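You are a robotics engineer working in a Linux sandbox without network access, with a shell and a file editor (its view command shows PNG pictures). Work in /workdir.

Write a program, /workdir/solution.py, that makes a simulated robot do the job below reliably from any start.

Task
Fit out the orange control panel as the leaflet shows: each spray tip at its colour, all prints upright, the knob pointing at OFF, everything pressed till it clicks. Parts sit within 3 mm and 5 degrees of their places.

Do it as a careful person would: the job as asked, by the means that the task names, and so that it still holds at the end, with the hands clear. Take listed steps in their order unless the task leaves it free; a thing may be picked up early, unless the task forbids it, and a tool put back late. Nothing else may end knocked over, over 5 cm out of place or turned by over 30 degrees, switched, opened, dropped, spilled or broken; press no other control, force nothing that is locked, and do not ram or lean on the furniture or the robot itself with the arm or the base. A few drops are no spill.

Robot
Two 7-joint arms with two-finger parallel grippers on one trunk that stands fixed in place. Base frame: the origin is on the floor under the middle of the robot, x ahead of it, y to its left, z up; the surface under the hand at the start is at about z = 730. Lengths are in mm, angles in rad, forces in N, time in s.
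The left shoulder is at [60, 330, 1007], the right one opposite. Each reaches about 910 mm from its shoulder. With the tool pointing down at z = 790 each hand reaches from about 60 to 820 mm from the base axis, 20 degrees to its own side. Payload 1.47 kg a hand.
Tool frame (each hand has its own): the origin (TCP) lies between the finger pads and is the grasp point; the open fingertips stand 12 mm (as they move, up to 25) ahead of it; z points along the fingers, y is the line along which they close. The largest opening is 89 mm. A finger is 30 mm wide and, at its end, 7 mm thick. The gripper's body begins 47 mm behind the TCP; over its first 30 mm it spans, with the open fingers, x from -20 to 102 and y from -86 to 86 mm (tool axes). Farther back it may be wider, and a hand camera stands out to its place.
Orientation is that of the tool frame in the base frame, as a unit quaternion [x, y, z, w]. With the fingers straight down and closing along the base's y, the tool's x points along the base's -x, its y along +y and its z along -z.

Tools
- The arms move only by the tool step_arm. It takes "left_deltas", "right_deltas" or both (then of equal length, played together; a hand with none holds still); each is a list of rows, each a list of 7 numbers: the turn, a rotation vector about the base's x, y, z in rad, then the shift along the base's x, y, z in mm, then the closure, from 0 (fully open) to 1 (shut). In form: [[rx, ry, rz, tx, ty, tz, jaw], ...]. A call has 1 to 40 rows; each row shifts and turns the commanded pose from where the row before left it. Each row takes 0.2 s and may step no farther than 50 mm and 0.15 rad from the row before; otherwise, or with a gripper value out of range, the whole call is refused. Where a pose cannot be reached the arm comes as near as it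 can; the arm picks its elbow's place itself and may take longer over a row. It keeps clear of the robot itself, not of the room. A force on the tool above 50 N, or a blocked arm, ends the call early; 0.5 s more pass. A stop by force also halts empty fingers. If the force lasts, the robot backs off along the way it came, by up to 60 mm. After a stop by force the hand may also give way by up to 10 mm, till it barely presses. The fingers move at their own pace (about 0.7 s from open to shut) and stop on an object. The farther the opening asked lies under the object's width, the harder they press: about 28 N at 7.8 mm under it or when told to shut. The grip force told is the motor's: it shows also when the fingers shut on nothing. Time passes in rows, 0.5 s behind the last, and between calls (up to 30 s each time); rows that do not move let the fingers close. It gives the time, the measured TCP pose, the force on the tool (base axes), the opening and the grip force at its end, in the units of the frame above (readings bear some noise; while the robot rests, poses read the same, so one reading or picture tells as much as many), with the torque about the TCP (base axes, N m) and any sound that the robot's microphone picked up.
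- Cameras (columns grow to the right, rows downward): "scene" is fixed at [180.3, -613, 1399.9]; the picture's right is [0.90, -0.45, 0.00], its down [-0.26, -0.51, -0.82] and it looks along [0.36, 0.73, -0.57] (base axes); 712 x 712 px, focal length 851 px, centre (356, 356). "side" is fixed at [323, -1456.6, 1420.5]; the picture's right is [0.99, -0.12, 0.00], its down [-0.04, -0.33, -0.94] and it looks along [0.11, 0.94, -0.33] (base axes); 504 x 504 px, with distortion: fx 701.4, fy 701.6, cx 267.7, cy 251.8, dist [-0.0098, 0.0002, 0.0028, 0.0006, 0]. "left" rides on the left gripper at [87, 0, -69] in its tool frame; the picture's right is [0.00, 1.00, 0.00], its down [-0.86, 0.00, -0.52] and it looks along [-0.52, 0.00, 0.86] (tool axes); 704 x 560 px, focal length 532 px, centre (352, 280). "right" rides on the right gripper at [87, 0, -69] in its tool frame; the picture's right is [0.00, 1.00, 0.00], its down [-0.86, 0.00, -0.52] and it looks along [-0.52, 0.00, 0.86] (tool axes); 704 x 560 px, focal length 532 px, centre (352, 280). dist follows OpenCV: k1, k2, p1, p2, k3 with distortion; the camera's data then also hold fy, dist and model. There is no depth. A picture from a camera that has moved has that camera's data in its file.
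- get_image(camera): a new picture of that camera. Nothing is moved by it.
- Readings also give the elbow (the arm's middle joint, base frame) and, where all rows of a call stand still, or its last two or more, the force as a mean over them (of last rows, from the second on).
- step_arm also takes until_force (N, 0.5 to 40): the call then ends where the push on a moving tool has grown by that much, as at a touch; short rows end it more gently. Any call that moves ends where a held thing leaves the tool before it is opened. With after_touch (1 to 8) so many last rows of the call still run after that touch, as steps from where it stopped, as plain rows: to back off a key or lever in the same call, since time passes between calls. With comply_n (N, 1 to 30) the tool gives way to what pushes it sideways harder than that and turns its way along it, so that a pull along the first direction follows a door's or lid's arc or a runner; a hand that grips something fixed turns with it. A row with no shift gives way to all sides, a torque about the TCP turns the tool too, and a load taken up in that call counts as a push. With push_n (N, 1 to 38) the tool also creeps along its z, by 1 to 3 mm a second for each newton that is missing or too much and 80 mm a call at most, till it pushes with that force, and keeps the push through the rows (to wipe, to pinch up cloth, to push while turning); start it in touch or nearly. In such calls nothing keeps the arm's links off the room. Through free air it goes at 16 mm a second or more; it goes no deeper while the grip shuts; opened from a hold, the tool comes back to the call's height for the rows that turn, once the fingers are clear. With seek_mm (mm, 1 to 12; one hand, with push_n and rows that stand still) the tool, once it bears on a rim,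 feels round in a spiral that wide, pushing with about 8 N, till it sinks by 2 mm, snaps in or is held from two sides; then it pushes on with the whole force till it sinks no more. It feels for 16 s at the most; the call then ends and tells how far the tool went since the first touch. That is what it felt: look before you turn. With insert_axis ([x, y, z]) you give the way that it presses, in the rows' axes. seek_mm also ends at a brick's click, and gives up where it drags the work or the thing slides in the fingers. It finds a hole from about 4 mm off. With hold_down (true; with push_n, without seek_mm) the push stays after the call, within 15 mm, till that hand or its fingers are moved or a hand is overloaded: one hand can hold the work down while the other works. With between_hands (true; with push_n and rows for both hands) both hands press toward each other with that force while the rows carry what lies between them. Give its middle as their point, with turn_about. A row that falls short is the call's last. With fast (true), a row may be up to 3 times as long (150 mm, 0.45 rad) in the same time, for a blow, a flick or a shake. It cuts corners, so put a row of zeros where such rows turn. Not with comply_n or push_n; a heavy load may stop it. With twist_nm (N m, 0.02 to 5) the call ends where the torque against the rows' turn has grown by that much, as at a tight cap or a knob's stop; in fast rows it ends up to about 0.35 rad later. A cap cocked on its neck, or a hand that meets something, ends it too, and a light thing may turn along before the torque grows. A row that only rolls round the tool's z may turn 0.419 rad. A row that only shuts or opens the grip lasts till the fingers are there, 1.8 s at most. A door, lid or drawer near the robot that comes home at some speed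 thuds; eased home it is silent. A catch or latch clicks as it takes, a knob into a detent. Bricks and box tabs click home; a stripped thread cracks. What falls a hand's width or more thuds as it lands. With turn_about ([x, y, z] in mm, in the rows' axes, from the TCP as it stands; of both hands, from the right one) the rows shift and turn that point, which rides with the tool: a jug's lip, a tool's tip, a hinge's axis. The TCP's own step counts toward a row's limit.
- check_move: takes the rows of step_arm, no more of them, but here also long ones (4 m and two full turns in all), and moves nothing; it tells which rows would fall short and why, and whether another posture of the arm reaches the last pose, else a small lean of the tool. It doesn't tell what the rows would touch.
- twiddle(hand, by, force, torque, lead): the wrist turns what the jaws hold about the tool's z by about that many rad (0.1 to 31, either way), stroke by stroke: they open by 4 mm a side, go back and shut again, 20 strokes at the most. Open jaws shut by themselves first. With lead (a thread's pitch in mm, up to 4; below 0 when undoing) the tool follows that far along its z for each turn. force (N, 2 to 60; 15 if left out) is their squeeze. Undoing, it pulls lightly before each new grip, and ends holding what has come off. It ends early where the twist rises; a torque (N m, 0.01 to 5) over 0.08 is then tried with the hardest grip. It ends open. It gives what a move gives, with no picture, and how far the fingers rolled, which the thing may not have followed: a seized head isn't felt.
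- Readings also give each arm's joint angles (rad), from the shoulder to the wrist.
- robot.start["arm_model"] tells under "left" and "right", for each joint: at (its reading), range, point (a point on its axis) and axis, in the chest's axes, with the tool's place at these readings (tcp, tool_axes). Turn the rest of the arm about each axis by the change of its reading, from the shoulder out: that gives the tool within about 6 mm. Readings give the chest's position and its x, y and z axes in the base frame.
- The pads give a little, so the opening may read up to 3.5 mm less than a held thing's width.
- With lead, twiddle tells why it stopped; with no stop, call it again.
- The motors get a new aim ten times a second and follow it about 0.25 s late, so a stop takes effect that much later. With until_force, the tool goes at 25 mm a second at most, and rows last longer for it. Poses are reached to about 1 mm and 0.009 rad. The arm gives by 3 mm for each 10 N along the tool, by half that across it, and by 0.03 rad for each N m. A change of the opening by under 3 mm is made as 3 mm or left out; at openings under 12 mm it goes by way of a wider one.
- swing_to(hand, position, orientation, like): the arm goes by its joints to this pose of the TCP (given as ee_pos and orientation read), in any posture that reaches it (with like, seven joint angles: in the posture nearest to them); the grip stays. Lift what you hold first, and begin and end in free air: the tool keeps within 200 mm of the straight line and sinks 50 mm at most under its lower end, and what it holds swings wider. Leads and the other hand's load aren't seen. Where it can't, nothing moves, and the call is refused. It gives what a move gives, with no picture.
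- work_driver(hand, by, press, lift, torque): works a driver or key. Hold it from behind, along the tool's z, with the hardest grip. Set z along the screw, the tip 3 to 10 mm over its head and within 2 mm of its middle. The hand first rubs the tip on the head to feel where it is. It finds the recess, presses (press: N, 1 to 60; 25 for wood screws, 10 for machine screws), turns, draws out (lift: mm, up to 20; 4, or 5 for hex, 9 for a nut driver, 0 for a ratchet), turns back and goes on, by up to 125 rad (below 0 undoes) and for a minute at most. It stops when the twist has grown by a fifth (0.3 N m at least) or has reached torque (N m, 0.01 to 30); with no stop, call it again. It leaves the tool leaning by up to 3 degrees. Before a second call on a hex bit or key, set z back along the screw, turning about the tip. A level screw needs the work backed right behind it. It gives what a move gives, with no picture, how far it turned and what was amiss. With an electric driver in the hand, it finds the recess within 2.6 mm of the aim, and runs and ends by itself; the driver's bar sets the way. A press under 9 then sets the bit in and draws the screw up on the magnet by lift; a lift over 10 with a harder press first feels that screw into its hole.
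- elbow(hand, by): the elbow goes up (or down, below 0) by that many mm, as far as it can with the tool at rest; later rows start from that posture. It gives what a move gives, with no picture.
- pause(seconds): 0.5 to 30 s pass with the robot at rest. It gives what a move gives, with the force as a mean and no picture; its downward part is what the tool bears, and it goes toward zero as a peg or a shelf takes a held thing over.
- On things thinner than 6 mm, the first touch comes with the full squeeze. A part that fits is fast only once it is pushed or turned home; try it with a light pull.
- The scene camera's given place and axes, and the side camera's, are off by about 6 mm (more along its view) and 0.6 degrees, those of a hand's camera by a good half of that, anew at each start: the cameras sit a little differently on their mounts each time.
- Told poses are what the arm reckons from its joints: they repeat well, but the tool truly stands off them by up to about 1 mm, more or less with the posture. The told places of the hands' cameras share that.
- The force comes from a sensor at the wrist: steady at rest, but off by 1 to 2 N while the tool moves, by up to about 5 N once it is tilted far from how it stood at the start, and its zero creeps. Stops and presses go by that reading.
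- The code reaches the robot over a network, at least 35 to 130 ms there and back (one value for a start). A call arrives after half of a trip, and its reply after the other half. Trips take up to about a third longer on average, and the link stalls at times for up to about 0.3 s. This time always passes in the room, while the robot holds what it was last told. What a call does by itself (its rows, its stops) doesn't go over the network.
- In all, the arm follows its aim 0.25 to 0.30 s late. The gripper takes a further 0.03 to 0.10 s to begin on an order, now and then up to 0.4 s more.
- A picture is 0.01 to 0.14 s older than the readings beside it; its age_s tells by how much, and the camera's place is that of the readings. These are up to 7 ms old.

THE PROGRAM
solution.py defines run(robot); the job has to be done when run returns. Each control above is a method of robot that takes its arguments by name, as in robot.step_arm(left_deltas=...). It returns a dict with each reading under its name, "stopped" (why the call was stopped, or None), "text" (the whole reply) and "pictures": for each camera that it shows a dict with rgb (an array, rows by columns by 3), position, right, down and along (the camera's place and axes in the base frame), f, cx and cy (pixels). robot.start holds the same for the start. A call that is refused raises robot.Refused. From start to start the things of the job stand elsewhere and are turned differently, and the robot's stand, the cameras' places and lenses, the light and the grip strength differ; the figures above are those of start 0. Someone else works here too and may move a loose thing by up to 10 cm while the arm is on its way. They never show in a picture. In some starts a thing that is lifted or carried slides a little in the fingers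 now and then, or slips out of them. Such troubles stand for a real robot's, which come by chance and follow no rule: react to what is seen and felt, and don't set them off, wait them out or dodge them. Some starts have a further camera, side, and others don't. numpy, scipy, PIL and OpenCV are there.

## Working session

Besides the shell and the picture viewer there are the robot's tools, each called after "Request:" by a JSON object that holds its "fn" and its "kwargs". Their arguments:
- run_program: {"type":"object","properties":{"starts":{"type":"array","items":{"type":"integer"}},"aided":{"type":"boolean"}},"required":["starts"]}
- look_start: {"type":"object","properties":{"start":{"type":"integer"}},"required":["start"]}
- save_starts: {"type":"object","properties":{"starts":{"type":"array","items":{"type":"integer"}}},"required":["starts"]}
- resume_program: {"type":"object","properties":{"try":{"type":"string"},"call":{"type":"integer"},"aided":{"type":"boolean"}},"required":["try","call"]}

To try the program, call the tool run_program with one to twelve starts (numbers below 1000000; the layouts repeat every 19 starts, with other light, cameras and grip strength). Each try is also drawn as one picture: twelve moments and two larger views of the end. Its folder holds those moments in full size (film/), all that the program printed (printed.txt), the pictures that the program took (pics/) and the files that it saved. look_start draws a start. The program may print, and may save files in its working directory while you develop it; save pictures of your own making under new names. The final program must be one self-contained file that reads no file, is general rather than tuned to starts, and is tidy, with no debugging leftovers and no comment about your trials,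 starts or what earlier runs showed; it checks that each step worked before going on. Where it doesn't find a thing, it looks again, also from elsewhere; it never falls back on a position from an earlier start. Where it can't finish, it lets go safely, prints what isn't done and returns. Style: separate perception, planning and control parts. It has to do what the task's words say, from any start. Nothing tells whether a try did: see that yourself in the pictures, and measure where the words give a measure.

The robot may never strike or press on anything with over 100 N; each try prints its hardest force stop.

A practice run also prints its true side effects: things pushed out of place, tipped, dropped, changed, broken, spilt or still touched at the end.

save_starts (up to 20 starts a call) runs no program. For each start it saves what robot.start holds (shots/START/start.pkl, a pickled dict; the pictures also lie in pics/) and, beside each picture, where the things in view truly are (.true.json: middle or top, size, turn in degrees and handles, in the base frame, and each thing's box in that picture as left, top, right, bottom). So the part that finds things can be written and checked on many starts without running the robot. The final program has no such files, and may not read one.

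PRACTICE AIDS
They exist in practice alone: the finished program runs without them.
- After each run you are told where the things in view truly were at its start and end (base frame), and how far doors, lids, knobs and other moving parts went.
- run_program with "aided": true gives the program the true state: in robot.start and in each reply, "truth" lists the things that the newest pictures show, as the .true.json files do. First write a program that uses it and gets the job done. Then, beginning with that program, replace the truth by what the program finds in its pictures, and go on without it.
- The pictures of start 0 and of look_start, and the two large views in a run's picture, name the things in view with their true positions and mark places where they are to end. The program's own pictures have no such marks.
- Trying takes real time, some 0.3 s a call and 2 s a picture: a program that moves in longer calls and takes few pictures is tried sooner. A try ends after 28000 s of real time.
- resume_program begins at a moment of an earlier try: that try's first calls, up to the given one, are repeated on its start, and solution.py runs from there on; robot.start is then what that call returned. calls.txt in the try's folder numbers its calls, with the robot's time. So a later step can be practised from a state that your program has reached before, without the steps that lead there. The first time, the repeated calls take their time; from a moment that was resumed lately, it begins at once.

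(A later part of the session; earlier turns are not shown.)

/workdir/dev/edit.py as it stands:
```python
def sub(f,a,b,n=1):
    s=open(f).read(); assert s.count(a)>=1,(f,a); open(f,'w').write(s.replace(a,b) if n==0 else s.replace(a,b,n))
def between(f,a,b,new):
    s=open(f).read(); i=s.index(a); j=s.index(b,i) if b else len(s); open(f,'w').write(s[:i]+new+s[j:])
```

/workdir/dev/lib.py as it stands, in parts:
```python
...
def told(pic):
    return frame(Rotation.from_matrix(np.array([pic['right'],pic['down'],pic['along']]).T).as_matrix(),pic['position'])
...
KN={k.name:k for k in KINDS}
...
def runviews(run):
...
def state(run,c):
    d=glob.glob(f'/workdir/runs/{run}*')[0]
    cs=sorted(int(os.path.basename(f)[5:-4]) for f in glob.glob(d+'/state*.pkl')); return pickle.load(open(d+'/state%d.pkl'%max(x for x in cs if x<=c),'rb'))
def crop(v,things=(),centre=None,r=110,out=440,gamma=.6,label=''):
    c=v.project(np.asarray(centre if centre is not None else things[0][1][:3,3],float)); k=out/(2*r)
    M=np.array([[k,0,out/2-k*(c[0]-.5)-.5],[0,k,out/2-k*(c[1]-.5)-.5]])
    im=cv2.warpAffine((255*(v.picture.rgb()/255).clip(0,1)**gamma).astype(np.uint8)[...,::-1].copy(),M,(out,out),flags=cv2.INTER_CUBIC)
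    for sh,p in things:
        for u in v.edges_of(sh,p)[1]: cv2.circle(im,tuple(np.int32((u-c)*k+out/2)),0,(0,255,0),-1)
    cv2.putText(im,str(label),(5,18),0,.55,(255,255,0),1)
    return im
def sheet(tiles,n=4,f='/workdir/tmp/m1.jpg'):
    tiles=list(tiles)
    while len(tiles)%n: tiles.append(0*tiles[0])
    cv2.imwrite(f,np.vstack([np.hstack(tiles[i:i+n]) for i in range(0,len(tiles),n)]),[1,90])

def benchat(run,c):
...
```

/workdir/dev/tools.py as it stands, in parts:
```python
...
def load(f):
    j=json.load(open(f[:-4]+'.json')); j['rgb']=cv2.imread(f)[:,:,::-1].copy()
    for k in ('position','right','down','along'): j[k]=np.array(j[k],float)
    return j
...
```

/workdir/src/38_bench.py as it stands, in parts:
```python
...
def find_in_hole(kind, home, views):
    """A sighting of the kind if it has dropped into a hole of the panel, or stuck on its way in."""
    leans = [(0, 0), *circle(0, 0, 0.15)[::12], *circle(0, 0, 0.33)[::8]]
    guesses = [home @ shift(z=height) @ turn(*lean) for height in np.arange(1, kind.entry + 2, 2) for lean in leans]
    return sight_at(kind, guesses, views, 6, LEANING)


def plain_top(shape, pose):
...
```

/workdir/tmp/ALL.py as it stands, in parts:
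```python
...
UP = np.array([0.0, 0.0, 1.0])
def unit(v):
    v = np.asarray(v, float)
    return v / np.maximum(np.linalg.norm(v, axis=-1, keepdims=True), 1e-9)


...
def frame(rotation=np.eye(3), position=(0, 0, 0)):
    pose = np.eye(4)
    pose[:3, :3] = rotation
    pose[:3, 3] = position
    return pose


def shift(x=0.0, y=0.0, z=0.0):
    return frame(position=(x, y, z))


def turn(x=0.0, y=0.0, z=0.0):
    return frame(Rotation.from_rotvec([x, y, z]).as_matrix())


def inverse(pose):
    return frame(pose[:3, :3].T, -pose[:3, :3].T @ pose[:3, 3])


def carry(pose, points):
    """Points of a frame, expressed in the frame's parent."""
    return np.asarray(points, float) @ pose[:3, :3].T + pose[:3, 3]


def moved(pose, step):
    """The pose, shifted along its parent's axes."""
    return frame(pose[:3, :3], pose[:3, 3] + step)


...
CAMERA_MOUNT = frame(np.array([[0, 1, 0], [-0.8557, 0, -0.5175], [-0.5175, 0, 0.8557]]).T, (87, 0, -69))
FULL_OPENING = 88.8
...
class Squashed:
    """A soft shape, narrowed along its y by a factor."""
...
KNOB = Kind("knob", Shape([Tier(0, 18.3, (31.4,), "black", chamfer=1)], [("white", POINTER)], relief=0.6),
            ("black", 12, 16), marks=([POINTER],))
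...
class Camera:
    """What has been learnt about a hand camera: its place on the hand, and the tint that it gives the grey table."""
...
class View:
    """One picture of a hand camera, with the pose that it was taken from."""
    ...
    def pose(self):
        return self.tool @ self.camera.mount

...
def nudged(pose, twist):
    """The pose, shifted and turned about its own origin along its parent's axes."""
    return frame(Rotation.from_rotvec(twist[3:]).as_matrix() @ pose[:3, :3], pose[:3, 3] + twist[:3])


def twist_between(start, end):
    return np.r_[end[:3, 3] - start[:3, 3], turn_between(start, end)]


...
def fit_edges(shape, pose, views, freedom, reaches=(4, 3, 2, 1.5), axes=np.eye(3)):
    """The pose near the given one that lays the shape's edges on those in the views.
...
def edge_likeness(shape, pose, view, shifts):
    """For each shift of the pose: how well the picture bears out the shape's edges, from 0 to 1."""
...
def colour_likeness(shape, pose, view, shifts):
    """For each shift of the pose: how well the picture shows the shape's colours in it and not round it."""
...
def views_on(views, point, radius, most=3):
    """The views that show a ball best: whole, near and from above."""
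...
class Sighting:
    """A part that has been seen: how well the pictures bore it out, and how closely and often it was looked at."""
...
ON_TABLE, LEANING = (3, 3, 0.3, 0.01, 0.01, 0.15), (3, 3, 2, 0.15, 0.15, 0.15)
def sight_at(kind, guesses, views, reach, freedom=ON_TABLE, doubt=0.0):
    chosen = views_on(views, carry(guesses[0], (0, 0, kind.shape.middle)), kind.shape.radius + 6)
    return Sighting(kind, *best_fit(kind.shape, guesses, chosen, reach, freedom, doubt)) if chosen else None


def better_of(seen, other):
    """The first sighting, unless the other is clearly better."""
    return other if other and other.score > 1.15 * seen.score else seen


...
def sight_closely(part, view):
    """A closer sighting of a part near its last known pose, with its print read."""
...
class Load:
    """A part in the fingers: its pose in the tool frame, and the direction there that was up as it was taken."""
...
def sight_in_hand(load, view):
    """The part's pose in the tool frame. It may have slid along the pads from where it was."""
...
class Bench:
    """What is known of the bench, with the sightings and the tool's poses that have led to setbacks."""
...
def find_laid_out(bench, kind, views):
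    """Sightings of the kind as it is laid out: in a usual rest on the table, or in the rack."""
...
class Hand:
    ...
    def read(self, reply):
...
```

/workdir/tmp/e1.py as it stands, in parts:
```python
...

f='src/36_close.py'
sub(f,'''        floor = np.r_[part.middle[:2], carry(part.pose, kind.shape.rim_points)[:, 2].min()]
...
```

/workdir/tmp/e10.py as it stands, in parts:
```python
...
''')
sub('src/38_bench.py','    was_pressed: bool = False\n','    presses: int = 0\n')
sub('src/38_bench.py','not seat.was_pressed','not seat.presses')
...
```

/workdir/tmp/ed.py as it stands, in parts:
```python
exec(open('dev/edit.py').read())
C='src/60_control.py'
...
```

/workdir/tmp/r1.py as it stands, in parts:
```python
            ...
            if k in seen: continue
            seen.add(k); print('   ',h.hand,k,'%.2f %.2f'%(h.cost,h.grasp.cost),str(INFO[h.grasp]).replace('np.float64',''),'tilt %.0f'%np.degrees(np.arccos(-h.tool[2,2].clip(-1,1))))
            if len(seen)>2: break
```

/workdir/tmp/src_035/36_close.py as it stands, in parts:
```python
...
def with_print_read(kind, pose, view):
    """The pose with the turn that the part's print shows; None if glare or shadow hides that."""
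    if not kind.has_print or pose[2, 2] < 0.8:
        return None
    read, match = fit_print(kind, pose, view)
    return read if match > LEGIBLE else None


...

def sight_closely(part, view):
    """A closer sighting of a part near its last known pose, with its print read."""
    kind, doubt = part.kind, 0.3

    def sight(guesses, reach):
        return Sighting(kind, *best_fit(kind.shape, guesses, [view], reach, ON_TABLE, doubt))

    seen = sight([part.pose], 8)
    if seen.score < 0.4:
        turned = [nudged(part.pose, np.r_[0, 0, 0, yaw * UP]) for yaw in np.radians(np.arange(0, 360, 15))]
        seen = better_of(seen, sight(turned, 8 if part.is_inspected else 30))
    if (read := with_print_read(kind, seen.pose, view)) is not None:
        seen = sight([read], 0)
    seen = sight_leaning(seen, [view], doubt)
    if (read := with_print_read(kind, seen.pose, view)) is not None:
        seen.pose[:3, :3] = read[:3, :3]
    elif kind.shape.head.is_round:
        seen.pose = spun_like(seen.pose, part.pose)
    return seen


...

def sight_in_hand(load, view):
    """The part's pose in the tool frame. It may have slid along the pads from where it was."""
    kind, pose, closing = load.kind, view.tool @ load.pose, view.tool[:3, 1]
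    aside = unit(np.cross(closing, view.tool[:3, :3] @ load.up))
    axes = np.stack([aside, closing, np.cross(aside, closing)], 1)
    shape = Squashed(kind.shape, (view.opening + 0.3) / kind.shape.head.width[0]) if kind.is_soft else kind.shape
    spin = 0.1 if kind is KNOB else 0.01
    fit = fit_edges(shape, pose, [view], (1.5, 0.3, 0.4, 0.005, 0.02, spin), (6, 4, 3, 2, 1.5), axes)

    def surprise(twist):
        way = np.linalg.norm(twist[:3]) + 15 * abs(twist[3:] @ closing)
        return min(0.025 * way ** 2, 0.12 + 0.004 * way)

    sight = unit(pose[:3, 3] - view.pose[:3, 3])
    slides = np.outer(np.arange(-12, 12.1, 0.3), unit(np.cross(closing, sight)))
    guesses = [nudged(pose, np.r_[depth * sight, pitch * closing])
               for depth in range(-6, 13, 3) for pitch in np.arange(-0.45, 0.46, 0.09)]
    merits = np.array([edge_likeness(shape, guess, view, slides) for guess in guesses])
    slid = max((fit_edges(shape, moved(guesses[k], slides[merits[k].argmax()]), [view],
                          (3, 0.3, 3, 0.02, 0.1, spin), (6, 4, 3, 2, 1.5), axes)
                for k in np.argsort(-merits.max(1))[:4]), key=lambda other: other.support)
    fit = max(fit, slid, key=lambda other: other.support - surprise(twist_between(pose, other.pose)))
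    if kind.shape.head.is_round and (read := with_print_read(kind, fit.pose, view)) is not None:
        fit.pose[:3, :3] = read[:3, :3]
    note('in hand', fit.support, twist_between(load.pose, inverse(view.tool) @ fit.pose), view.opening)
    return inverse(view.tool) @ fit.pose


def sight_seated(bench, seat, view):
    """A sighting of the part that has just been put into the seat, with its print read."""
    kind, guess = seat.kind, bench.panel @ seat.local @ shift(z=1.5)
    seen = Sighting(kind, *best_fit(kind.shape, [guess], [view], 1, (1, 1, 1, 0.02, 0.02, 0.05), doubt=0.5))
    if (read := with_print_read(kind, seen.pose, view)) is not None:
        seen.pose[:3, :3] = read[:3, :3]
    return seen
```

```bash
cd /workdir && grep -n "yellow" runs/039_start99/notes.txt | cut -c1-600; grep -A3 "== yellow" runs/039_start99/notes.txt | cut -c1-150; cat >> dev/lib.py <<'E'

def picviews(run,cams,opening=FULL_OPENING):
    d=glob.glob(f'/workdir/runs/{run}*')[0]
    F={int(os.path.basename(f).split('_')[0]):f for f in glob.glob(d+'/pics/*.json') if not os.path.basename(f).startswith('000')}
    def get(c,op=opening):
        j=json.load(open(F[c])); j['rgb']=cv2.imread(F[c][:-5]+'.png')[:,:,::-1].copy()
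        return View(j,told(j)@inverse(CAMERA_MOUNT),op,Camera(*cams['left' if 'left' in F[c] else 'right'][:2]))
    get.calls=sorted(F); return get
E
cat > tmp/a.py <<'E'
exec(open('dev/lib.py').read())
S=state('039_start99',10**5); S0=state('039_start99',110)
g0=runviews('039_start99'); p0=picviews('039_start99',S['cams']); print(twist_between(g0(g0.calls[30]).tool,p0(g0.calls[30]).tool))
g=picviews('038_start99',S['cams']); print(g.calls[:70])
b,arms=benchat('039_start99',110)
k=KN['yellow tip']
V=[g(c) for c in g.calls if c<90]
print(len(V))
for s in find_laid_out(Bench(b.room,b.panel,b.rack),k,V): print(round(s.score,2),s.middle,s.pose[:3,2])
E
python3 tmp/a.py
```

```text
8:83 stock [('grommet', 0.78, [695.0, 393.0, 738.0]), ('gauge', 0.77, [448.0, 278.0, 744.0]), ('grommet', 0.69, [471.0, 128.0, 738.0]), ('black tip', 0.67, [635.0, -35.0, 750.0]), ('grommet', 0.63, [779.0, 289.0, 738.0]), ('red tip', 0.58, [679.0, -35.0, 750.0]), ('grommet', 0.57, [365.0, 356.0, 737.0]), ('grommet', 0.56, [604.0, 440.0, 737.0]), ('meter', 0.55, [537.0, 114.0, 742.0]), ('knob', 0.54, [439.0, 55.0, 739.0]), ('green tip', 0.54, [773.0, 122.0, 741.0]), ('yellow tip', 0.52, [547.0, 28.0, 741.0]), ('rocker', 0.52, [782.0, 229.0, 743.0]), ('white tip', 0.47, [490.0, -117.0, 741.0]), 
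281:780 == yellow tip [547.3 27.8 740.9] up90 [('left', 55, (2.4))]
297:821 lean yellow tip 1.54
780 == yellow tip [547.3 27.8 740.9] up90 [('left', 55, (2.4))]
784 seen 0.58 [2.0 -1.5 0.1|-0.7 -0.0 0.5]
787 seen 0.69 [-0.5 -0.4 0.4|0.1 0.0 0.1]
794 grip 22.00 21.90 27.00 [1.8 -2.0 3.0] [0.5 -0.0 -0.0|-0.2 0.2 0.0]Traceback (most recent call last):
  File "/workdir/tmp/a.py", line 3, in <module>
    g0=runviews('039_start99'); p0=picviews('039_start99',S['cams']); print(twist_between(g0(g0.calls[30]).tool,p0(g0.calls[30]).tool))
                                                                                                                ~~^^^^^^^^^^^^^^
  File "<string>", line 106, in get
KeyError: 126
```

```bash
cd /workdir && cat > tmp/a.py <<'E'
exec(open('dev/lib.py').read())
S=state('039_start99',10**5); S0=state('039_start99',110)
g0=runviews('039_start99'); p0=picviews('039_start99',S['cams']); print(twist_between(g0(g0.calls[30]).tool,p0(p0.calls[30]).tool))
g=picviews('038_start99',S['cams']); print(g.calls[:90])
b,arms=benchat('039_start99',110)
k=KN['yellow tip']
V=[g(c) for c in g.calls if c<90]
print(len(V))
for s in find_laid_out(Bench(b.room,b.panel,b.rack),k,V): print(round(s.score,2),s.middle,s.pose[:3,2])
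true=[p for p in b.loose if p.kind is k][0]
print(true.pose)
for c in (953,956):
    v=g(c,60)
    for name,pose in (('true',true.pose),('flip',true.pose@shift(z=15.9)@turn(y=np.pi)),('flipmid',true.pose@turn(y=np.pi))):
        s=sight_closely(Sighting(k,pose,0.5),v); print(c,name,round(s.score,2),s.pose[:3,3],s.pose[:3,2])
E
python3 tmp/a.py
```

```text
[-0.52 -0.51  1.04  0.   -0.    0.  ]
[7, 11, 15, 18, 22, 25, 31, 35, 38, 42, 45, 49, 56, 59, 63, 67, 70, 77, 81, 88, 91, 95, 98, 101, 106, 109, 115, 119, 122, 127, 130, 133, 136, 140, 143, 148, 152, 155, 158, 161, 165, 171, 174, 177, 180, 184, 189, 192, 195, 199, 202, 206, 210, 226, 229, 232, 248, 252, 266, 272, 290, 293, 306, 310, 313, 320, 326, 343, 346, 362, 365, 368, 381, 387, 398, 401, 412, 415, 419, 429, 435, 452, 455, 468, 472, 475, 488, 494, 507, 510]
20
0.54 [548.45  11.59 740.93] [-0.02  1.   -0.01]
0.25 [ 627.77 -351.13  740.95] [ 1.   -0.03 -0.  ]
0.29 [ 663.89 -364.11  740.95] [-0.32  0.95  0.  ]
0.11 [249.5  -73.17 740.93] [ 0.25 -0.97 -0.  ]
0.01 [724.41 -34.4  750.28] [-0.01 -0.    1.  ]
0.11 [679.91 -34.32 750.39] [-0.01 -0.    1.  ]
0.13 [635.72 -34.13 750.89] [-0. -0.  1.]
0.02 [587.97 -32.74 750.14] [ 0. -0.  1.]
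0.03 [543.88 -30.88 750.06] [-0.  0.  1.]
[[  0.     1.     0.01 547.31]
 [ -0.     0.01  -1.    27.85]
 [ -1.     0.     0.   740.92]
 [  0.     0.     0.     1.  ]]
953 true 0.72 [546.55  24.53 741.02] [ 0.02 -1.   -0.  ]
953 flip 0.63 [546.45  23.33 740.98] [ 0.03 -1.   -0.  ]
953 flipmid 0.65 [546.52  24.5  741.  ] [ 0.02 -1.   -0.  ]
956 true 0.53 [546.66  23.57 740.99] [ 0.01 -1.    0.  ]
956 flip 0.56 [547.34  22.33 741.15] [ 0.02 -1.    0.01]
956 flipmid 0.58 [547.36  22.45 740.98] [ 0.03 -1.   -0.  ]
```

```bash
cd /workdir && cat > tmp/a.py <<'E'
exec(open('dev/lib.py').read())
S=state('039_start99',10**5)
g=picviews('038_start99',S['cams'])
b,arms=benchat('039_start99',110)
k=KN['yellow tip']
V=[g(c) for c in g.calls if c<82]
bad=find_laid_out(Bench(b.room,b.panel,b.rack),k,V)[0]
true=[p for p in b.loose if p.kind is k][0]
t=[]
vs=views_on(V,bad.middle,k.shape.radius+6)
good=sight_at(k,[true.pose],V,6); print('survey good',good.score,'bad',bad.score)
for s in (bad,good):
    for v in vs:
        z=np.zeros((1,3)); e,c=edge_likeness(k.shape,s.pose,v,z)[0],colour_likeness(k.shape,s.pose,v,z)[0]
        t.append(crop(v,[(k.shape,s.pose)],true.middle,r=50,out=340,label='%.2f %.2f'%(e,c)))
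    for c in (953,956):
        v=g(c,60); s2=sight_closely(Sighting(k,s.pose,0.5),v); print(c,s2.score,s2.pose[:3,3],s2.pose[:3,2])
        z=np.zeros((1,3)); e,cc=edge_likeness(k.shape,s2.pose,v,z)[0],colour_likeness(k.shape,s2.pose,v,z)[0]
        t.append(crop(v,[(k.shape,s2.pose)],true.middle,r=110,out=340,label='%d %.2f %.2f'%(c,e,cc)))
sheet(t,len(t)//2)
E
python3 tmp/a.py
```

```text
survey good 0.41506466166549677 bad 0.5425513522722171
953 0.670880809095894 [546.55  24.57 741.06] [ 0.02 -1.   -0.  ]
956 0.5842590350184997 [547.    23.39 741.83] [ 0.02 -1.    0.01]
953 0.670976944331979 [546.5   25.4  741.86] [ 0.02 -1.   -0.01]
956 0.5874632218914333 [546.87  24.77 742.46] [ 0.02 -1.    0.  ]
```

View /workdir/tmp/m1.jpg

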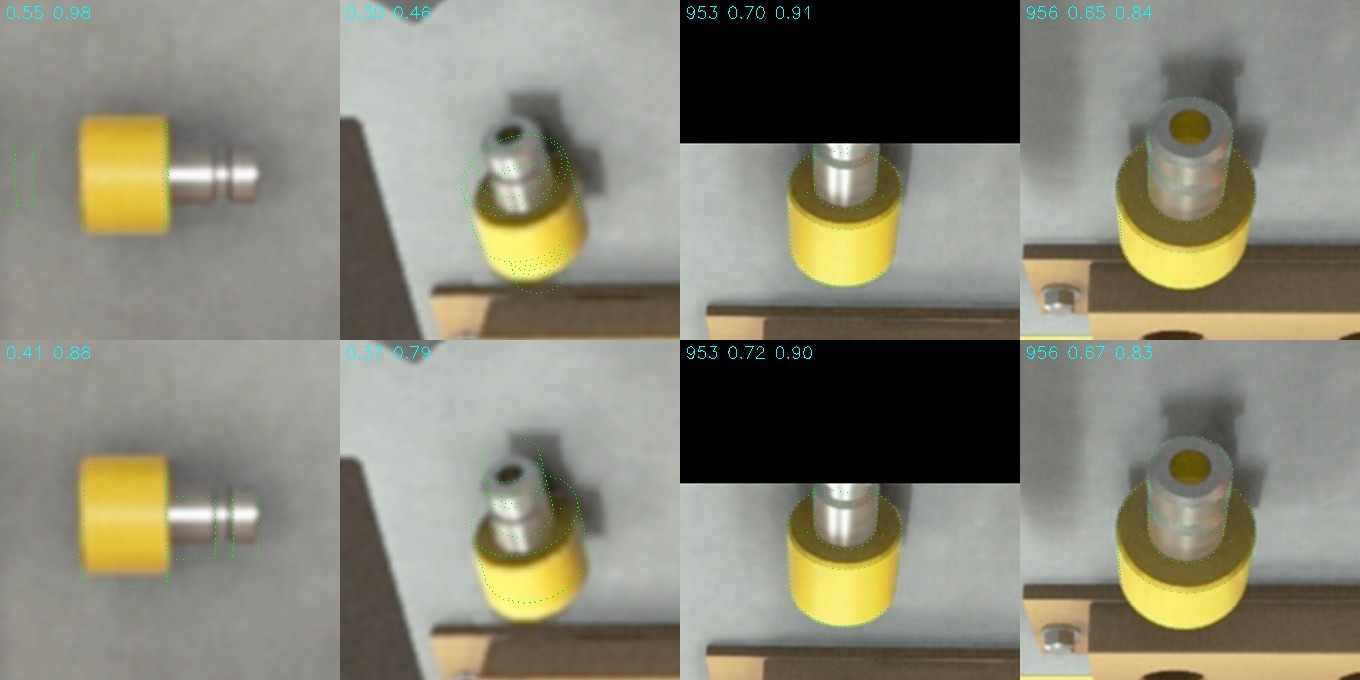

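```bash
cd /workdir && cat > tmp/a.py <<'E'
exec(open('dev/lib.py').read())
S=state('039_start99',10**5)
g0=runviews('039_start99')
g=picviews('038_start99',S['cams'])
for c in (784,787): print(c,g0(c).tool[:3,3],g0(c).tool[:3,2],g0(c).pose[:3,3])
for c in (953,956): print(c,g(c).tool[:3,3],g(c).tool[:3,2],g(c).pose[:3,3])
k=KN['yellow tip']
v=g(953,60); 
for y in np.arange(8,30,3.):
  for yaw in (-.1,0,.1):
    pose=shift(547,y,740.95)@turn(z=yaw)@turn(x=-np.pi/2)
    s=sight_closely(Sighting(k,pose,0.5),v); s2=sight_closely(s,g(956,60))
    print(y,yaw,round(s.score,2),s.pose[:3,3],s.pose[:3,2],round(s2.score,2),s2.pose[:3,3],s2.pose[:3,2])
E
python3 tmp/a.py; sed -n 945,972p runs/038_start99/calls.txt | tr '\n' ';'
```

```text
784 [547.9  10.2 869.5] [-0.01  0.57 -0.82] [ 553.17 -100.76  873.26]
787 [548.9   9.  799.6] [-0.01  0.56 -0.83] [ 554.93 -101.86  804.96]
953 [546.83  29.04 871.01] [ 0.01 -0.58 -0.82] [540.52 139.97 873.97]
956 [546.4   28.5  800.45] [ 0.01 -0.57 -0.82] [540.13 139.4  804.36]
8.0 -0.1 0.68 [546.52  24.52 741.02] [ 0.02 -1.   -0.  ] 0.59 [547.17  22.89 741.58] [ 0.02 -1.    0.01]
8.0 0 0.4 [546.61  10.19 741.  ] [ 0.02  1.   -0.01] 0.6 [546.8   22.99 741.55] [ 0. -1.  0.]
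8.0 0.1 0.67 [546.49  24.52 741.02] [ 0.02 -1.   -0.  ] 0.59 [547.16  22.91 741.59] [ 0.02 -1.    0.01]
11.0 -0.1 0.67 [546.51  24.53 741.03] [ 0.02 -1.   -0.  ] 0.59 [547.15  22.94 741.61] [ 0.02 -1.    0.01]
11.0 0 0.71 [546.62  24.88 741.2 ] [ 0.01 -1.    0.01] 0.61 [546.93  23.57 741.93] [ 0.01 -1.    0.01]
11.0 0.1 0.67 [546.49  24.52 741.02] [ 0.02 -1.   -0.  ] 0.59 [547.16  22.91 741.59] [ 0.02 -1.    0.01]
14.0 -0.1 0.67 [546.42  24.47 740.96] [ 0. -1. -0.] 0.59 [547.15  22.88 741.58] [ 0.02 -1.    0.01]
14.0 0 0.67 [546.52  24.48 740.99] [ 0.02 -1.   -0.  ] 0.59 [547.21  22.67 741.47] [ 0.02 -1.    0.01]
14.0 0.1 0.72 [546.51  23.75 740.88] [ 0.04 -1.   -0.01] 0.56 [547.36  22.25 741.07] [ 0.03 -1.    0.  ]
17.0 -0.1 0.68 [546.52  24.52 741.02] [ 0.02 -1.   -0.  ] 0.59 [547.17  22.89 741.58] [ 0.02 -1.    0.01]
17.0 0 0.41 [546.84   9.83 741.08] [-0.02  1.    0.01] 0.36 [547.7    6.39 741.06] [-0.02  1.    0.01]
17.0 0.1 0.67 [546.49  24.52 741.02] [ 0.02 -1.   -0.  ] 0.59 [547.16  22.91 741.59] [ 0.02 -1.    0.01]
20.0 -0.1 0.68 [546.52  24.52 741.02] [ 0.02 -1.   -0.  ] 0.59 [547.17  22.89 741.58] [ 0.02 -1.    0.01]
20.0 0 0.67 [546.5   24.52 741.02] [ 0.02 -1.   -0.  ] 0.59 [547.17  22.88 741.58] [ 0.02 -1.    0.01]
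20.0 0.1 0.67 [546.49  24.52 741.02] [ 0.02 -1.   -0.  ] 0.59 [547.16  22.91 741.59] [ 0.02 -1.    0.01]
23.0 -0.1 0.68 [546.52  24.52 741.02] [ 0.02 -1.   -0.  ] 0.59 [547.17  22.89 741.58] [ 0.02 -1.    0.01]
23.0 0 0.67 [546.5   24.52 741.02] [ 0.02 -1.   -0.  ] 0.59 [547.17  22.88 741.58] [ 0.02 -1.    0.01]
23.0 0.1 0.67 [546.49  24.52 741.02] [ 0.02 -1.   -0.  ] 0.59 [547.16  22.91 741.59] [ 0.02 -1.    0.01]
26.0 -0.1 0.68 [546.52  24.52 741.02] [ 0.02 -1.   -0.  ] 0.59 [547.17  22.89 741.58] [ 0.02 -1.    0.01]
26.0 0 0.67 [546.5   24.52 741.02] [ 0.02 -1.   -0.  ] 0.59 [547.17  22.88 741.58] [ 0.02 -1.    0.01]
26.0 0.1 0.67 [546.49  24.52 741.02] [ 0.02 -1.   -0.  ] 0.59 [547.16  22.91 741.59] [ 0.02 -1.    0.01]
29.0 -0.1 0.71 [546.63  25.11 741.23] [ 0.01 -1.    0.01] 0.61 [546.94  23.57 741.93] [ 0.01 -1.    0.01]
29.0 0 0.71 [546.62  24.88 741.2 ] [ 0.01 -1.    0.01] 0.61 [546.93  23.57 741.93] [ 0.01 -1.    0.01]
29.0 0.1 0.64 [546.06  24.61 741.04] [ 0.07 -1.    0.  ] 0.53 [547.12  22.9  741.12] [ 0.05 -1.    0.  ]
945 1509.9 s step_arm;946 1511.1 s step_arm;947 1513.3 s step_arm;948 1517.8 s swing_to;949 1518.8 s step_arm;950 1518.9 s get_image;951 1520.9 s swing_to;952 1521.9 s step_arm;953 1522.0 s get_image;954 1526.3 s swing_to;955 1527.3 s step_arm;956 1527.3 s get_image;957 1528.4 s step_arm;958 1533.7 s swing_to;959 1534.7 s step_arm;960 1534.7 s get_image;961 1536.4 s swing_to;962 1537.4 s step_arm;963 1537.5 s get_image;964 1539.8 s swing_to;965 1541.5 s step_arm;966 1541.6 s get_image;967 1543.5 s swing_to;968 1545.3 s step_arm;969 1545.4 s get_image;970 1551.5 s swing_to;971 1552.5 s step_arm;972 1552.5 s get_image;
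```

```bash
cd /workdir && cat > tmp/a.py <<'E'
exec(open('dev/lib.py').read())
import re,collections
D=collections.defaultdict(list)
for f in sorted(glob.glob('runs/03[0256]_start*/notes.txt')):
    kind=None
    for l in open(f):
        w=l.split()
        if len(w)>2 and w[1]=='==': kind=' '.join(w[2:4]) if w[3]=='tip' else w[2]
        if len(w)>3 and w[1:3]==['in','hand']: D[kind].append((float(w[3]),f[5:16],w[0]))
for k,v in D.items():
    v.sort(); print(k,len(v),np.percentile([x[0] for x in v],[1,5,50]),v[:4])
S=state('039_start99',10**5); g0=runviews('039_start99'); g=picviews('038_start99',S['cams'])
c0=[c for c in g0.calls if c>794][0]; L=g0.loads[c0]; print(c0,L.kind.name,L.pose)
def note(*a): print('  ',a[1],a[2])
k=L.kind
for c in (970,973,976,990):
    v=g(c,22); print(c); L1=Load(k,L.pose.copy(),L.up); sight_in_hand(L1,v)
    L2=Load(k,L.pose@shift(z=15.9)@np.diag([1,-1,-1,1.]),L.up); sight_in_hand(L2,v)
E
python3 tmp/a.py
```

```text
grommet 967 [0.47 0.51 0.63] [(0.42, '036_start81', '212'), (0.43, '032_start59', '539'), (0.43, '036_start81', '313'), (0.45, '032_start58', '270')]
meter 191 [0.47 0.5  0.68] [(0.46, '030_start53', '576'), (0.47, '030_start44', '388'), (0.47, '036_start80', '375'), (0.48, '036_start85', '396')]
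gauge 191 [0.44 0.47 0.63] [(0.42, '030_start53', '777'), (0.42, '036_start80', '415'), (0.44, '036_start84', '404'), (0.45, '035_start72', '505')]
rocker 188 [0.43 0.47 0.62] [(0.41, '030_start52', '611'), (0.42, '030_start55', '672'), (0.43, '035_start73', '498'), (0.43, '036_start90', '614')]
indicator 254 [0.54 0.55 0.71] [(0.53, '030_start44', '615'), (0.54, '030_start53', '950'), (0.54, '032_start64', '606'), (0.54, '035_start76', '595')]
knob 188 [0.58 0.63 0.71] [(0.55, '036_start81', '623'), (0.57, '036_start88', '767'), (0.58, '035_start79', '730'), (0.59, '035_start79', '733')]
red tip 194 [0.54 0.56 0.69] [(0.47, '030_start53', '1343'), (0.52, '036_start89', '985'), (0.54, '030_start52', '1322'), (0.54, '035_start72', '1120')]
yellow tip 191 [0.52 0.56 0.73] [(0.51, '032_start64', '828'), (0.51, '036_start88', '1095'), (0.52, '030_start44', '789'), (0.54, '030_start48', '907')]
white tip 196 [0.5  0.53 0.68] [(0.49, '036_start86', '1007'), (0.5, '035_start74', '1152'), (0.5, '035_start77', '917'), (0.5, '036_start80', '847')]
black tip 196 [0.51 0.55 0.71] [(0.4, '036_start88', '997'), (0.48, '036_start86', '926'), (0.51, '032_start66', '898'), (0.51, '035_start79', '1046')]
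green tip 211 [0.49 0.53 0.72] [(0.29, '036_start88', '939'), (0.47, '032_start59', '1185'), (0.49, '035_start78', '840'), (0.5, '030_start46', '989')]
799 yellow tip [[-0.57  0.    0.82 -3.84]
 [ 0.    1.    0.    0.  ]
 [-0.82  0.   -0.57 25.54]
 [ 0.    0.    0.    1.  ]]
970
   0.32070696738281684 [ 0.43 -0.09 -0.2   0.   -0.01  0.  ]
   0.8273311743264896 [ 0.22 -0.69 -0.08 -0.   -0.   -0.  ]
973
   0.3412232874129827 [ 0.03 -0.01  0.1   0.   -0.    0.  ]
   0.8247554929414379 [-0.06 -0.66  0.19 -0.   -0.   -0.  ]
976
   0.3764761435237075 [ 0.45 -0.29 -0.28 -0.    0.01 -0.  ]
   0.8091073370772977 [-0.31 -0.65  0.4  -0.   -0.   -0.  ]
990
   0.3694081390091467 [-0.04 -0.12  0.19 -0.   -0.   -0.  ]
   0.8212017152529437 [-0.32 -0.68  0.39 -0.   -0.   -0.  ]
```

```bash
cd /workdir && cat > tmp/e.py <<'E'
exec(open('dev/edit.py').read())
sub('src/36_close.py','''def sight_closely(part, view):''','''def end_for_end(kind, pose, axis):
    """The pose, turned half round an axis through the middle of the head, which then looks much the same."""
    middle = carry(pose, (0, 0, (kind.shape.head.low + kind.shape.head.high) / 2))
    return shift(*middle) @ turn(*np.pi * axis) @ shift(*-middle) @ pose


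def sight_closely(part, view):''')
sub('src/36_close.py','''    if (read := with_print_read(kind, seen.pose, view)) is not None:
        seen = sight([read], 0)
''','''    if abs(seen.pose[2, 2]) < 0.5:
        seen = better_of(seen, sight([end_for_end(kind, seen.pose, UP)], 6))
    if (read := with_print_read(kind, seen.pose, view)) is not None:
        seen = sight([read], 0)
''')
between('src/36_close.py','def sight_in_hand(load, view):','def sight_seated','''def sight_in_hand(load, view):
    """The part's pose in the tool frame. It may have slid along the pads, or have been taken the wrong way round."""
    kind, pose, closing = load.kind, view.tool @ load.pose, view.tool[:3, 1]
    aside = unit(np.cross(closing, view.tool[:3, :3] @ load.up))
    axes = np.stack([aside, closing, np.cross(aside, closing)], 1)
    shape = Squashed(kind.shape, (view.opening + 0.3) / kind.shape.head.width[0]) if kind.is_soft else kind.shape
    spin = 0.1 if kind is KNOB else 0.01

    def fit_from(guess, freedom=(3, 0.3, 3, 0.02, 0.1, spin)):
        return fit_edges(shape, guess, [view], freedom, (6, 4, 3, 2, 1.5), axes)

    def merit(fit):
        twist = twist_between(pose, fit.pose)
        way = np.linalg.norm(twist[:3]) + 15 * abs(twist[3:] @ closing)
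        return fit.support - min(0.025 * way ** 2, 0.12 + 0.004 * way, 0.25)

    sight = unit(pose[:3, 3] - view.pose[:3, 3])
    slides = np.outer(np.arange(-12, 12.1, 0.3), unit(np.cross(closing, sight)))
    guesses = [nudged(pose, np.r_[depth * sight, pitch * closing])
               for depth in range(-6, 13, 3) for pitch in np.arange(-0.45, 0.46, 0.09)]
    scores = np.array([edge_likeness(shape, guess, view, slides) for guess in guesses])
    slid = max((fit_from(moved(guesses[k], slides[scores[k].argmax()])) for k in np.argsort(-scores.max(1))[:4]),
               key=lambda fit: fit.support)
    fit = max(fit_from(pose, (1.5, 0.3, 0.4, 0.005, 0.02, spin)), slid, fit_from(end_for_end(kind, pose, closing)),
              key=merit)
    if kind.shape.head.is_round and (read := with_print_read(kind, fit.pose, view)) is not None:
        fit.pose[:3, :3] = read[:3, :3]
    note('in hand', fit.support, twist_between(load.pose, inverse(view.tool) @ fit.pose), view.opening)
    return inverse(view.tool) @ fit.pose


''')
sub('src/38_bench.py','''    """A sighting of the kind if it has dropped into a hole of the panel, or stuck on its way in."""''','''    """A sighting of the kind if it has dropped into its seat, stuck on its way in, or stands there on its head."""''')
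sub('src/38_bench.py','''    return sight_at(kind, guesses, views, 6, LEANING)

''','''    return sight_at(kind, guesses + [home @ kind.inverted], views, 6, LEANING)

''')
E
python3 tmp/e.py; cat > tmp/a.py <<'E'
exec(open('dev/lib.py').read())
import collections
D=collections.defaultdict(list)
def note(*a): pass
t=[]
for s in sys.argv[1:]:
    g=runviews(s)
    for c in g.calls:
        L=g.loads[c]
        if not L: continue
        v=g(c); k=L.kind; closing=v.tool[:3,1]; pose=v.tool@L.pose
        aside = unit(np.cross(closing, v.tool[:3, :3] @ L.up)); axes = np.stack([aside, closing, np.cross(aside, closing)], 1)
        shape = Squashed(k.shape, (v.opening + 0.3) / k.shape.head.width[0]) if k.is_soft else k.shape
        a=fit_edges(shape,pose,[v],(1.5, 0.3, 0.4, 0.005, 0.02, .01),(6,4,3,2,1.5),axes).support
        f=fit_edges(shape,end_for_end(k,pose,closing),[v],(3,.3,3,.02,.1,.01),(6,4,3,2,1.5),axes).support
        D[k.name.split()[-1]].append((round(f-a,2),round(a,2),s,c))
for k,v in D.items(): print(k,len(v),sorted(v)[::-1][:3])
E
python3 tmp/a.py 036_start{80,81,82,83,84,85} & python3 tmp/a.py 036_start{86,87,88,89,90,70}; wait; grep -B6 -A8 "^939 in hand" runs/036_start88/notes.txt | cut -c1-140
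```

```text
grommet 120 [(-0.15, 0.42, '036_start81', 212), (-0.19, 0.49, '036_start81', 300), (-0.19, 0.43, '036_start81', 313)]
meter 24 [(-0.0, 0.48, '036_start85', 396), (-0.06, 0.47, '036_start80', 375), (-0.16, 0.51, '036_start83', 373)]
gauge 24 [(-0.01, 0.42, '036_start80', 415), (-0.13, 0.45, '036_start84', 407), (-0.15, 0.44, '036_start84', 404)]
rocker 24 [(-0.08, 0.55, '036_start82', 493), (-0.11, 0.44, '036_start81', 496), (-0.2, 0.5, '036_start80', 471)]
indicator 32 [(-0.02, 0.66, '036_start85', 547), (-0.08, 0.56, '036_start84', 641), (-0.08, 0.54, '036_start85', 594)]
knob 24 [(0.05, 0.62, '036_start80', 603), (0.05, 0.55, '036_start81', 623), (0.04, 0.65, '036_start81', 610)]
tip 125 [(-0.07, 0.55, '036_start81', 803), (-0.08, 0.56, '036_start83', 895), (-0.09, 0.58, '036_start83', 1038)]
grommet 120 [(-0.25, 0.58, '036_start87', 214), (-0.25, 0.58, '036_start70', 306), (-0.25, 0.56, '036_start87', 271)]
meter 24 [(-0.03, 0.48, '036_start90', 496), (-0.16, 0.49, '036_start88', 427), (-0.2, 0.5, '036_start86', 407)]
gauge 24 [(0.02, 0.45, '036_start90', 540), (-0.02, 0.4, '036_start70', 470), (-0.13, 0.44, '036_start90', 543)]
rocker 24 [(-0.05, 0.45, '036_start88', 544), (-0.13, 0.54, '036_start87', 542), (-0.18, 0.63, '036_start88', 528)]
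indicator 33 [(-0.05, 0.56, '036_start90', 692), (-0.06, 0.55, '036_start86', 602), (-0.1, 0.55, '036_start89', 580)]
knob 24 [(0.02, 0.56, '036_start88', 767), (0.0, 0.65, '036_start88', 764), (-0.02, 0.6, '036_start88', 781)]
tip 130 [(0.14, 0.29, '036_start88', 939), (-0.05, 0.4, '036_start88', 997), (-0.06, 0.27, '036_start90', 926)]
918    17 [0.1 -0.2 -0.9|-0.3 -0.8 -0.2] [-0.7 -0.4 9.4]
919 == green tip [763.2 -36.4 742.5] up67 [('right', 45, (2.0))]
924 seen 0.58 [-1.2 2.0 0.0|0.7 1.2 1.3]
927 seen 0.52 [-0.4 -0.3 -0.1|-0.2 0.5 -0.6]
932 grip 22.00 21.90 27.20 [-0.1 -0.3 -0.4] [-0.5 -0.0 -0.3|0.1 -0.1 0.2]
935 refused 3 it found no way there; nothing moved [ 0.45  0.97  0.07  0.93 -0.42  1.03 -2.47] [ 0.82  0.92  0.    1.08 -0.86  0.73  1.34]
939 in hand 0.29 [0.0 0.5 0.1|0.2 -0.1 0.4] 22.00
939 panel 0.68 [-0.2 -0.1 0.1|-0.0 0.0 -0.7]
942 in hand 0.82 [-1.1 1.0 0.4|0.4 -0.8 0.8] 22.00
942 panel 0.65 [0.1 -0.9 0.4|0.1 0.0 0.0]
945 in hand 0.85 [-0.0 0.0 -0.2|0.0 -0.6 0.0] 22.00
945 panel 0.67 [0.1 -0.7 0.2|0.1 -0.0 0.2]
951 hover [0.2 0.2 18.5|0.1 0.2 -0.2]
952 touch [0.2 0.1 16.0|-0.0 0.2 -0.2] [-0.2 -0.6 -0.1] True
953 STOPPED stopped in row 3 (right hand): it sank and bears again, or is held from two sides; the commanded pose is now the measured one
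```

```bash
cd /workdir && ls && ls runs | tail -20 && cat src/36_close.py
```

```text
__pycache__
build.sh
dev
pics
runs
shots
solution.py
src
start0
tmp
036_start85
036_start86
036_start87
036_start88
036_start89
036_start90
037_start70
038_start100
038_start101
038_start102
038_start91
038_start92
038_start93
038_start94
038_start95
038_start96
038_start97
038_start98
038_start99
039_start99


LEGIBLE = 0.15


def with_print_read(kind, pose, view):
    """The pose with the turn that the part's print shows; None if glare or shadow hides that."""
    if not kind.has_print or pose[2, 2] < 0.8:
        return None
    read, match = fit_print(kind, pose, view)
    return read if match > LEGIBLE else None


def find_panel(bench, view, held=()):
    """The panel's pose in a close view that has it about where it was, and how well the picture bears that out."""
    view = view.without([*held, *[(part.kind.shape, part.pose) for part in bench.loose]])
    panel = Assembly(bench.fitted_panel())

    def search(yaw, shifts):
        guess = bench.panel @ turn(z=yaw)
        merit = edge_likeness(panel, guess, view, shifts) * (1 - 0.012 * np.linalg.norm(shifts, axis=1))
        fit = fit_edges(panel, moved(guess, shifts[merit.argmax()]), [view], (3, 3, 0.2, 0.001, 0.001, 0.015),
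                        (7, 5, 3, 2, 1.5))
        return fit.pose, fit.support * (fit.count > 60)

    found = [search(0, grid_of(12, 0.6))]
    if found[0][1] < 0.4:
        found += [search(yaw, grid_of(24, 0.7)) for yaw in np.radians((-4, -2, 0, 2, 4))]
    return max(found, key=lambda entry: entry[1])


def end_for_end(kind, pose, axis):
    """The pose, turned half round an axis through the middle of the head, which then looks much the same."""
    middle = carry(pose, (0, 0, (kind.shape.head.low + kind.shape.head.high) / 2))
    return shift(*middle) @ turn(*np.pi * axis) @ shift(*-middle) @ pose


def sight_closely(part, view):
    """A closer sighting of a part near its last known pose, with its print read."""
    kind, doubt = part.kind, 0.3

    def sight(guesses, reach):
        return Sighting(kind, *best_fit(kind.shape, guesses, [view], reach, ON_TABLE, doubt))

    seen = sight([part.pose], 8)
    if seen.score < 0.4:
        turned = [nudged(part.pose, np.r_[0, 0, 0, yaw * UP]) for yaw in np.radians(np.arange(0, 360, 15))]
        seen = better_of(seen, sight(turned, 8 if part.is_inspected else 30))
    if abs(seen.pose[2, 2]) < 0.5:
        seen = better_of(seen, sight([end_for_end(kind, seen.pose, UP)], 6))
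    if (read := with_print_read(kind, seen.pose, view)) is not None:
        seen = sight([read], 0)
    seen = sight_leaning(seen, [view], doubt)
    if (read := with_print_read(kind, seen.pose, view)) is not None:
        seen.pose[:3, :3] = read[:3, :3]
    elif kind.shape.head.is_round:
        seen.pose = spun_like(seen.pose, part.pose)
    return seen


def sight_neighbours(bench, part, view):
    """Bring up to date what lies close to a part, since the fingers have to pass it."""
    for other in bench.loose:
        if other is not part and gap_xy(other.pose, part.pose) < 80:
            seen = sight_at(other.kind, [other.pose], [view], 3, doubt=0.3)
            other.pose = seen.pose if seen and seen.score > 0.45 else other.pose
    if bench.rack is not None and gap_xy(bench.rack, part.pose) < 160:
        bare = view.without([(other.kind.shape, other.pose) for other in bench.loose])
        fit = fit_edges(RACK, bench.rack, [bare], (1, 1, 0.3, 0.001, 0.001, 0.01))
        bench.rack = fit.pose if fit.support > 0.5 and fit.count > 100 else bench.rack


@dataclass
class Load:
    """A part in the fingers: its pose in the tool frame, and the direction there that was up as it was taken."""
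    kind: Kind
    pose: np.ndarray
    up: np.ndarray


def sight_in_hand(load, view):
    """The part's pose in the tool frame. It may have slid along the pads, or have been taken the wrong way round."""
    kind, pose, closing = load.kind, view.tool @ load.pose, view.tool[:3, 1]
    aside = unit(np.cross(closing, view.tool[:3, :3] @ load.up))
    axes = np.stack([aside, closing, np.cross(aside, closing)], 1)
    shape = Squashed(kind.shape, (view.opening + 0.3) / kind.shape.head.width[0]) if kind.is_soft else kind.shape
    spin = 0.1 if kind is KNOB else 0.01

    def fit_from(guess, freedom=(3, 0.3, 3, 0.02, 0.1, spin)):
        return fit_edges(shape, guess, [view], freedom, (6, 4, 3, 2, 1.5), axes)

    def merit(fit):
        twist = twist_between(pose, fit.pose)
        way = np.linalg.norm(twist[:3]) + 15 * abs(twist[3:] @ closing)
        return fit.support - min(0.025 * way ** 2, 0.12 + 0.004 * way, 0.25)

    sight = unit(pose[:3, 3] - view.pose[:3, 3])
    slides = np.outer(np.arange(-12, 12.1, 0.3), unit(np.cross(closing, sight)))
    guesses = [nudged(pose, np.r_[depth * sight, pitch * closing])
               for depth in range(-6, 13, 3) for pitch in np.arange(-0.45, 0.46, 0.09)]
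    scores = np.array([edge_likeness(shape, guess, view, slides) for guess in guesses])
    slid = max((fit_from(moved(guesses[k], slides[scores[k].argmax()])) for k in np.argsort(-scores.max(1))[:4]),
               key=lambda fit: fit.support)
    fit = max(fit_from(pose, (1.5, 0.3, 0.4, 0.005, 0.02, spin)), slid, fit_from(end_for_end(kind, pose, closing)),
              key=merit)
    if kind.shape.head.is_round and (read := with_print_read(kind, fit.pose, view)) is not None:
        fit.pose[:3, :3] = read[:3, :3]
    note('in hand', fit.support, twist_between(load.pose, inverse(view.tool) @ fit.pose), view.opening)
    return inverse(view.tool) @ fit.pose


def sight_seated(bench, seat, view):
    """A sighting of the part that has just been put into the seat, with its print read."""
    kind, guess = seat.kind, bench.panel @ seat.local @ shift(z=1.5)
    seen = Sighting(kind, *best_fit(kind.shape, [guess], [view], 1, (1, 1, 1, 0.02, 0.02, 0.05), doubt=0.5))
    if (read := with_print_read(kind, seen.pose, view)) is not None:
        seen.pose[:3, :3] = read[:3, :3]
    return seen
```

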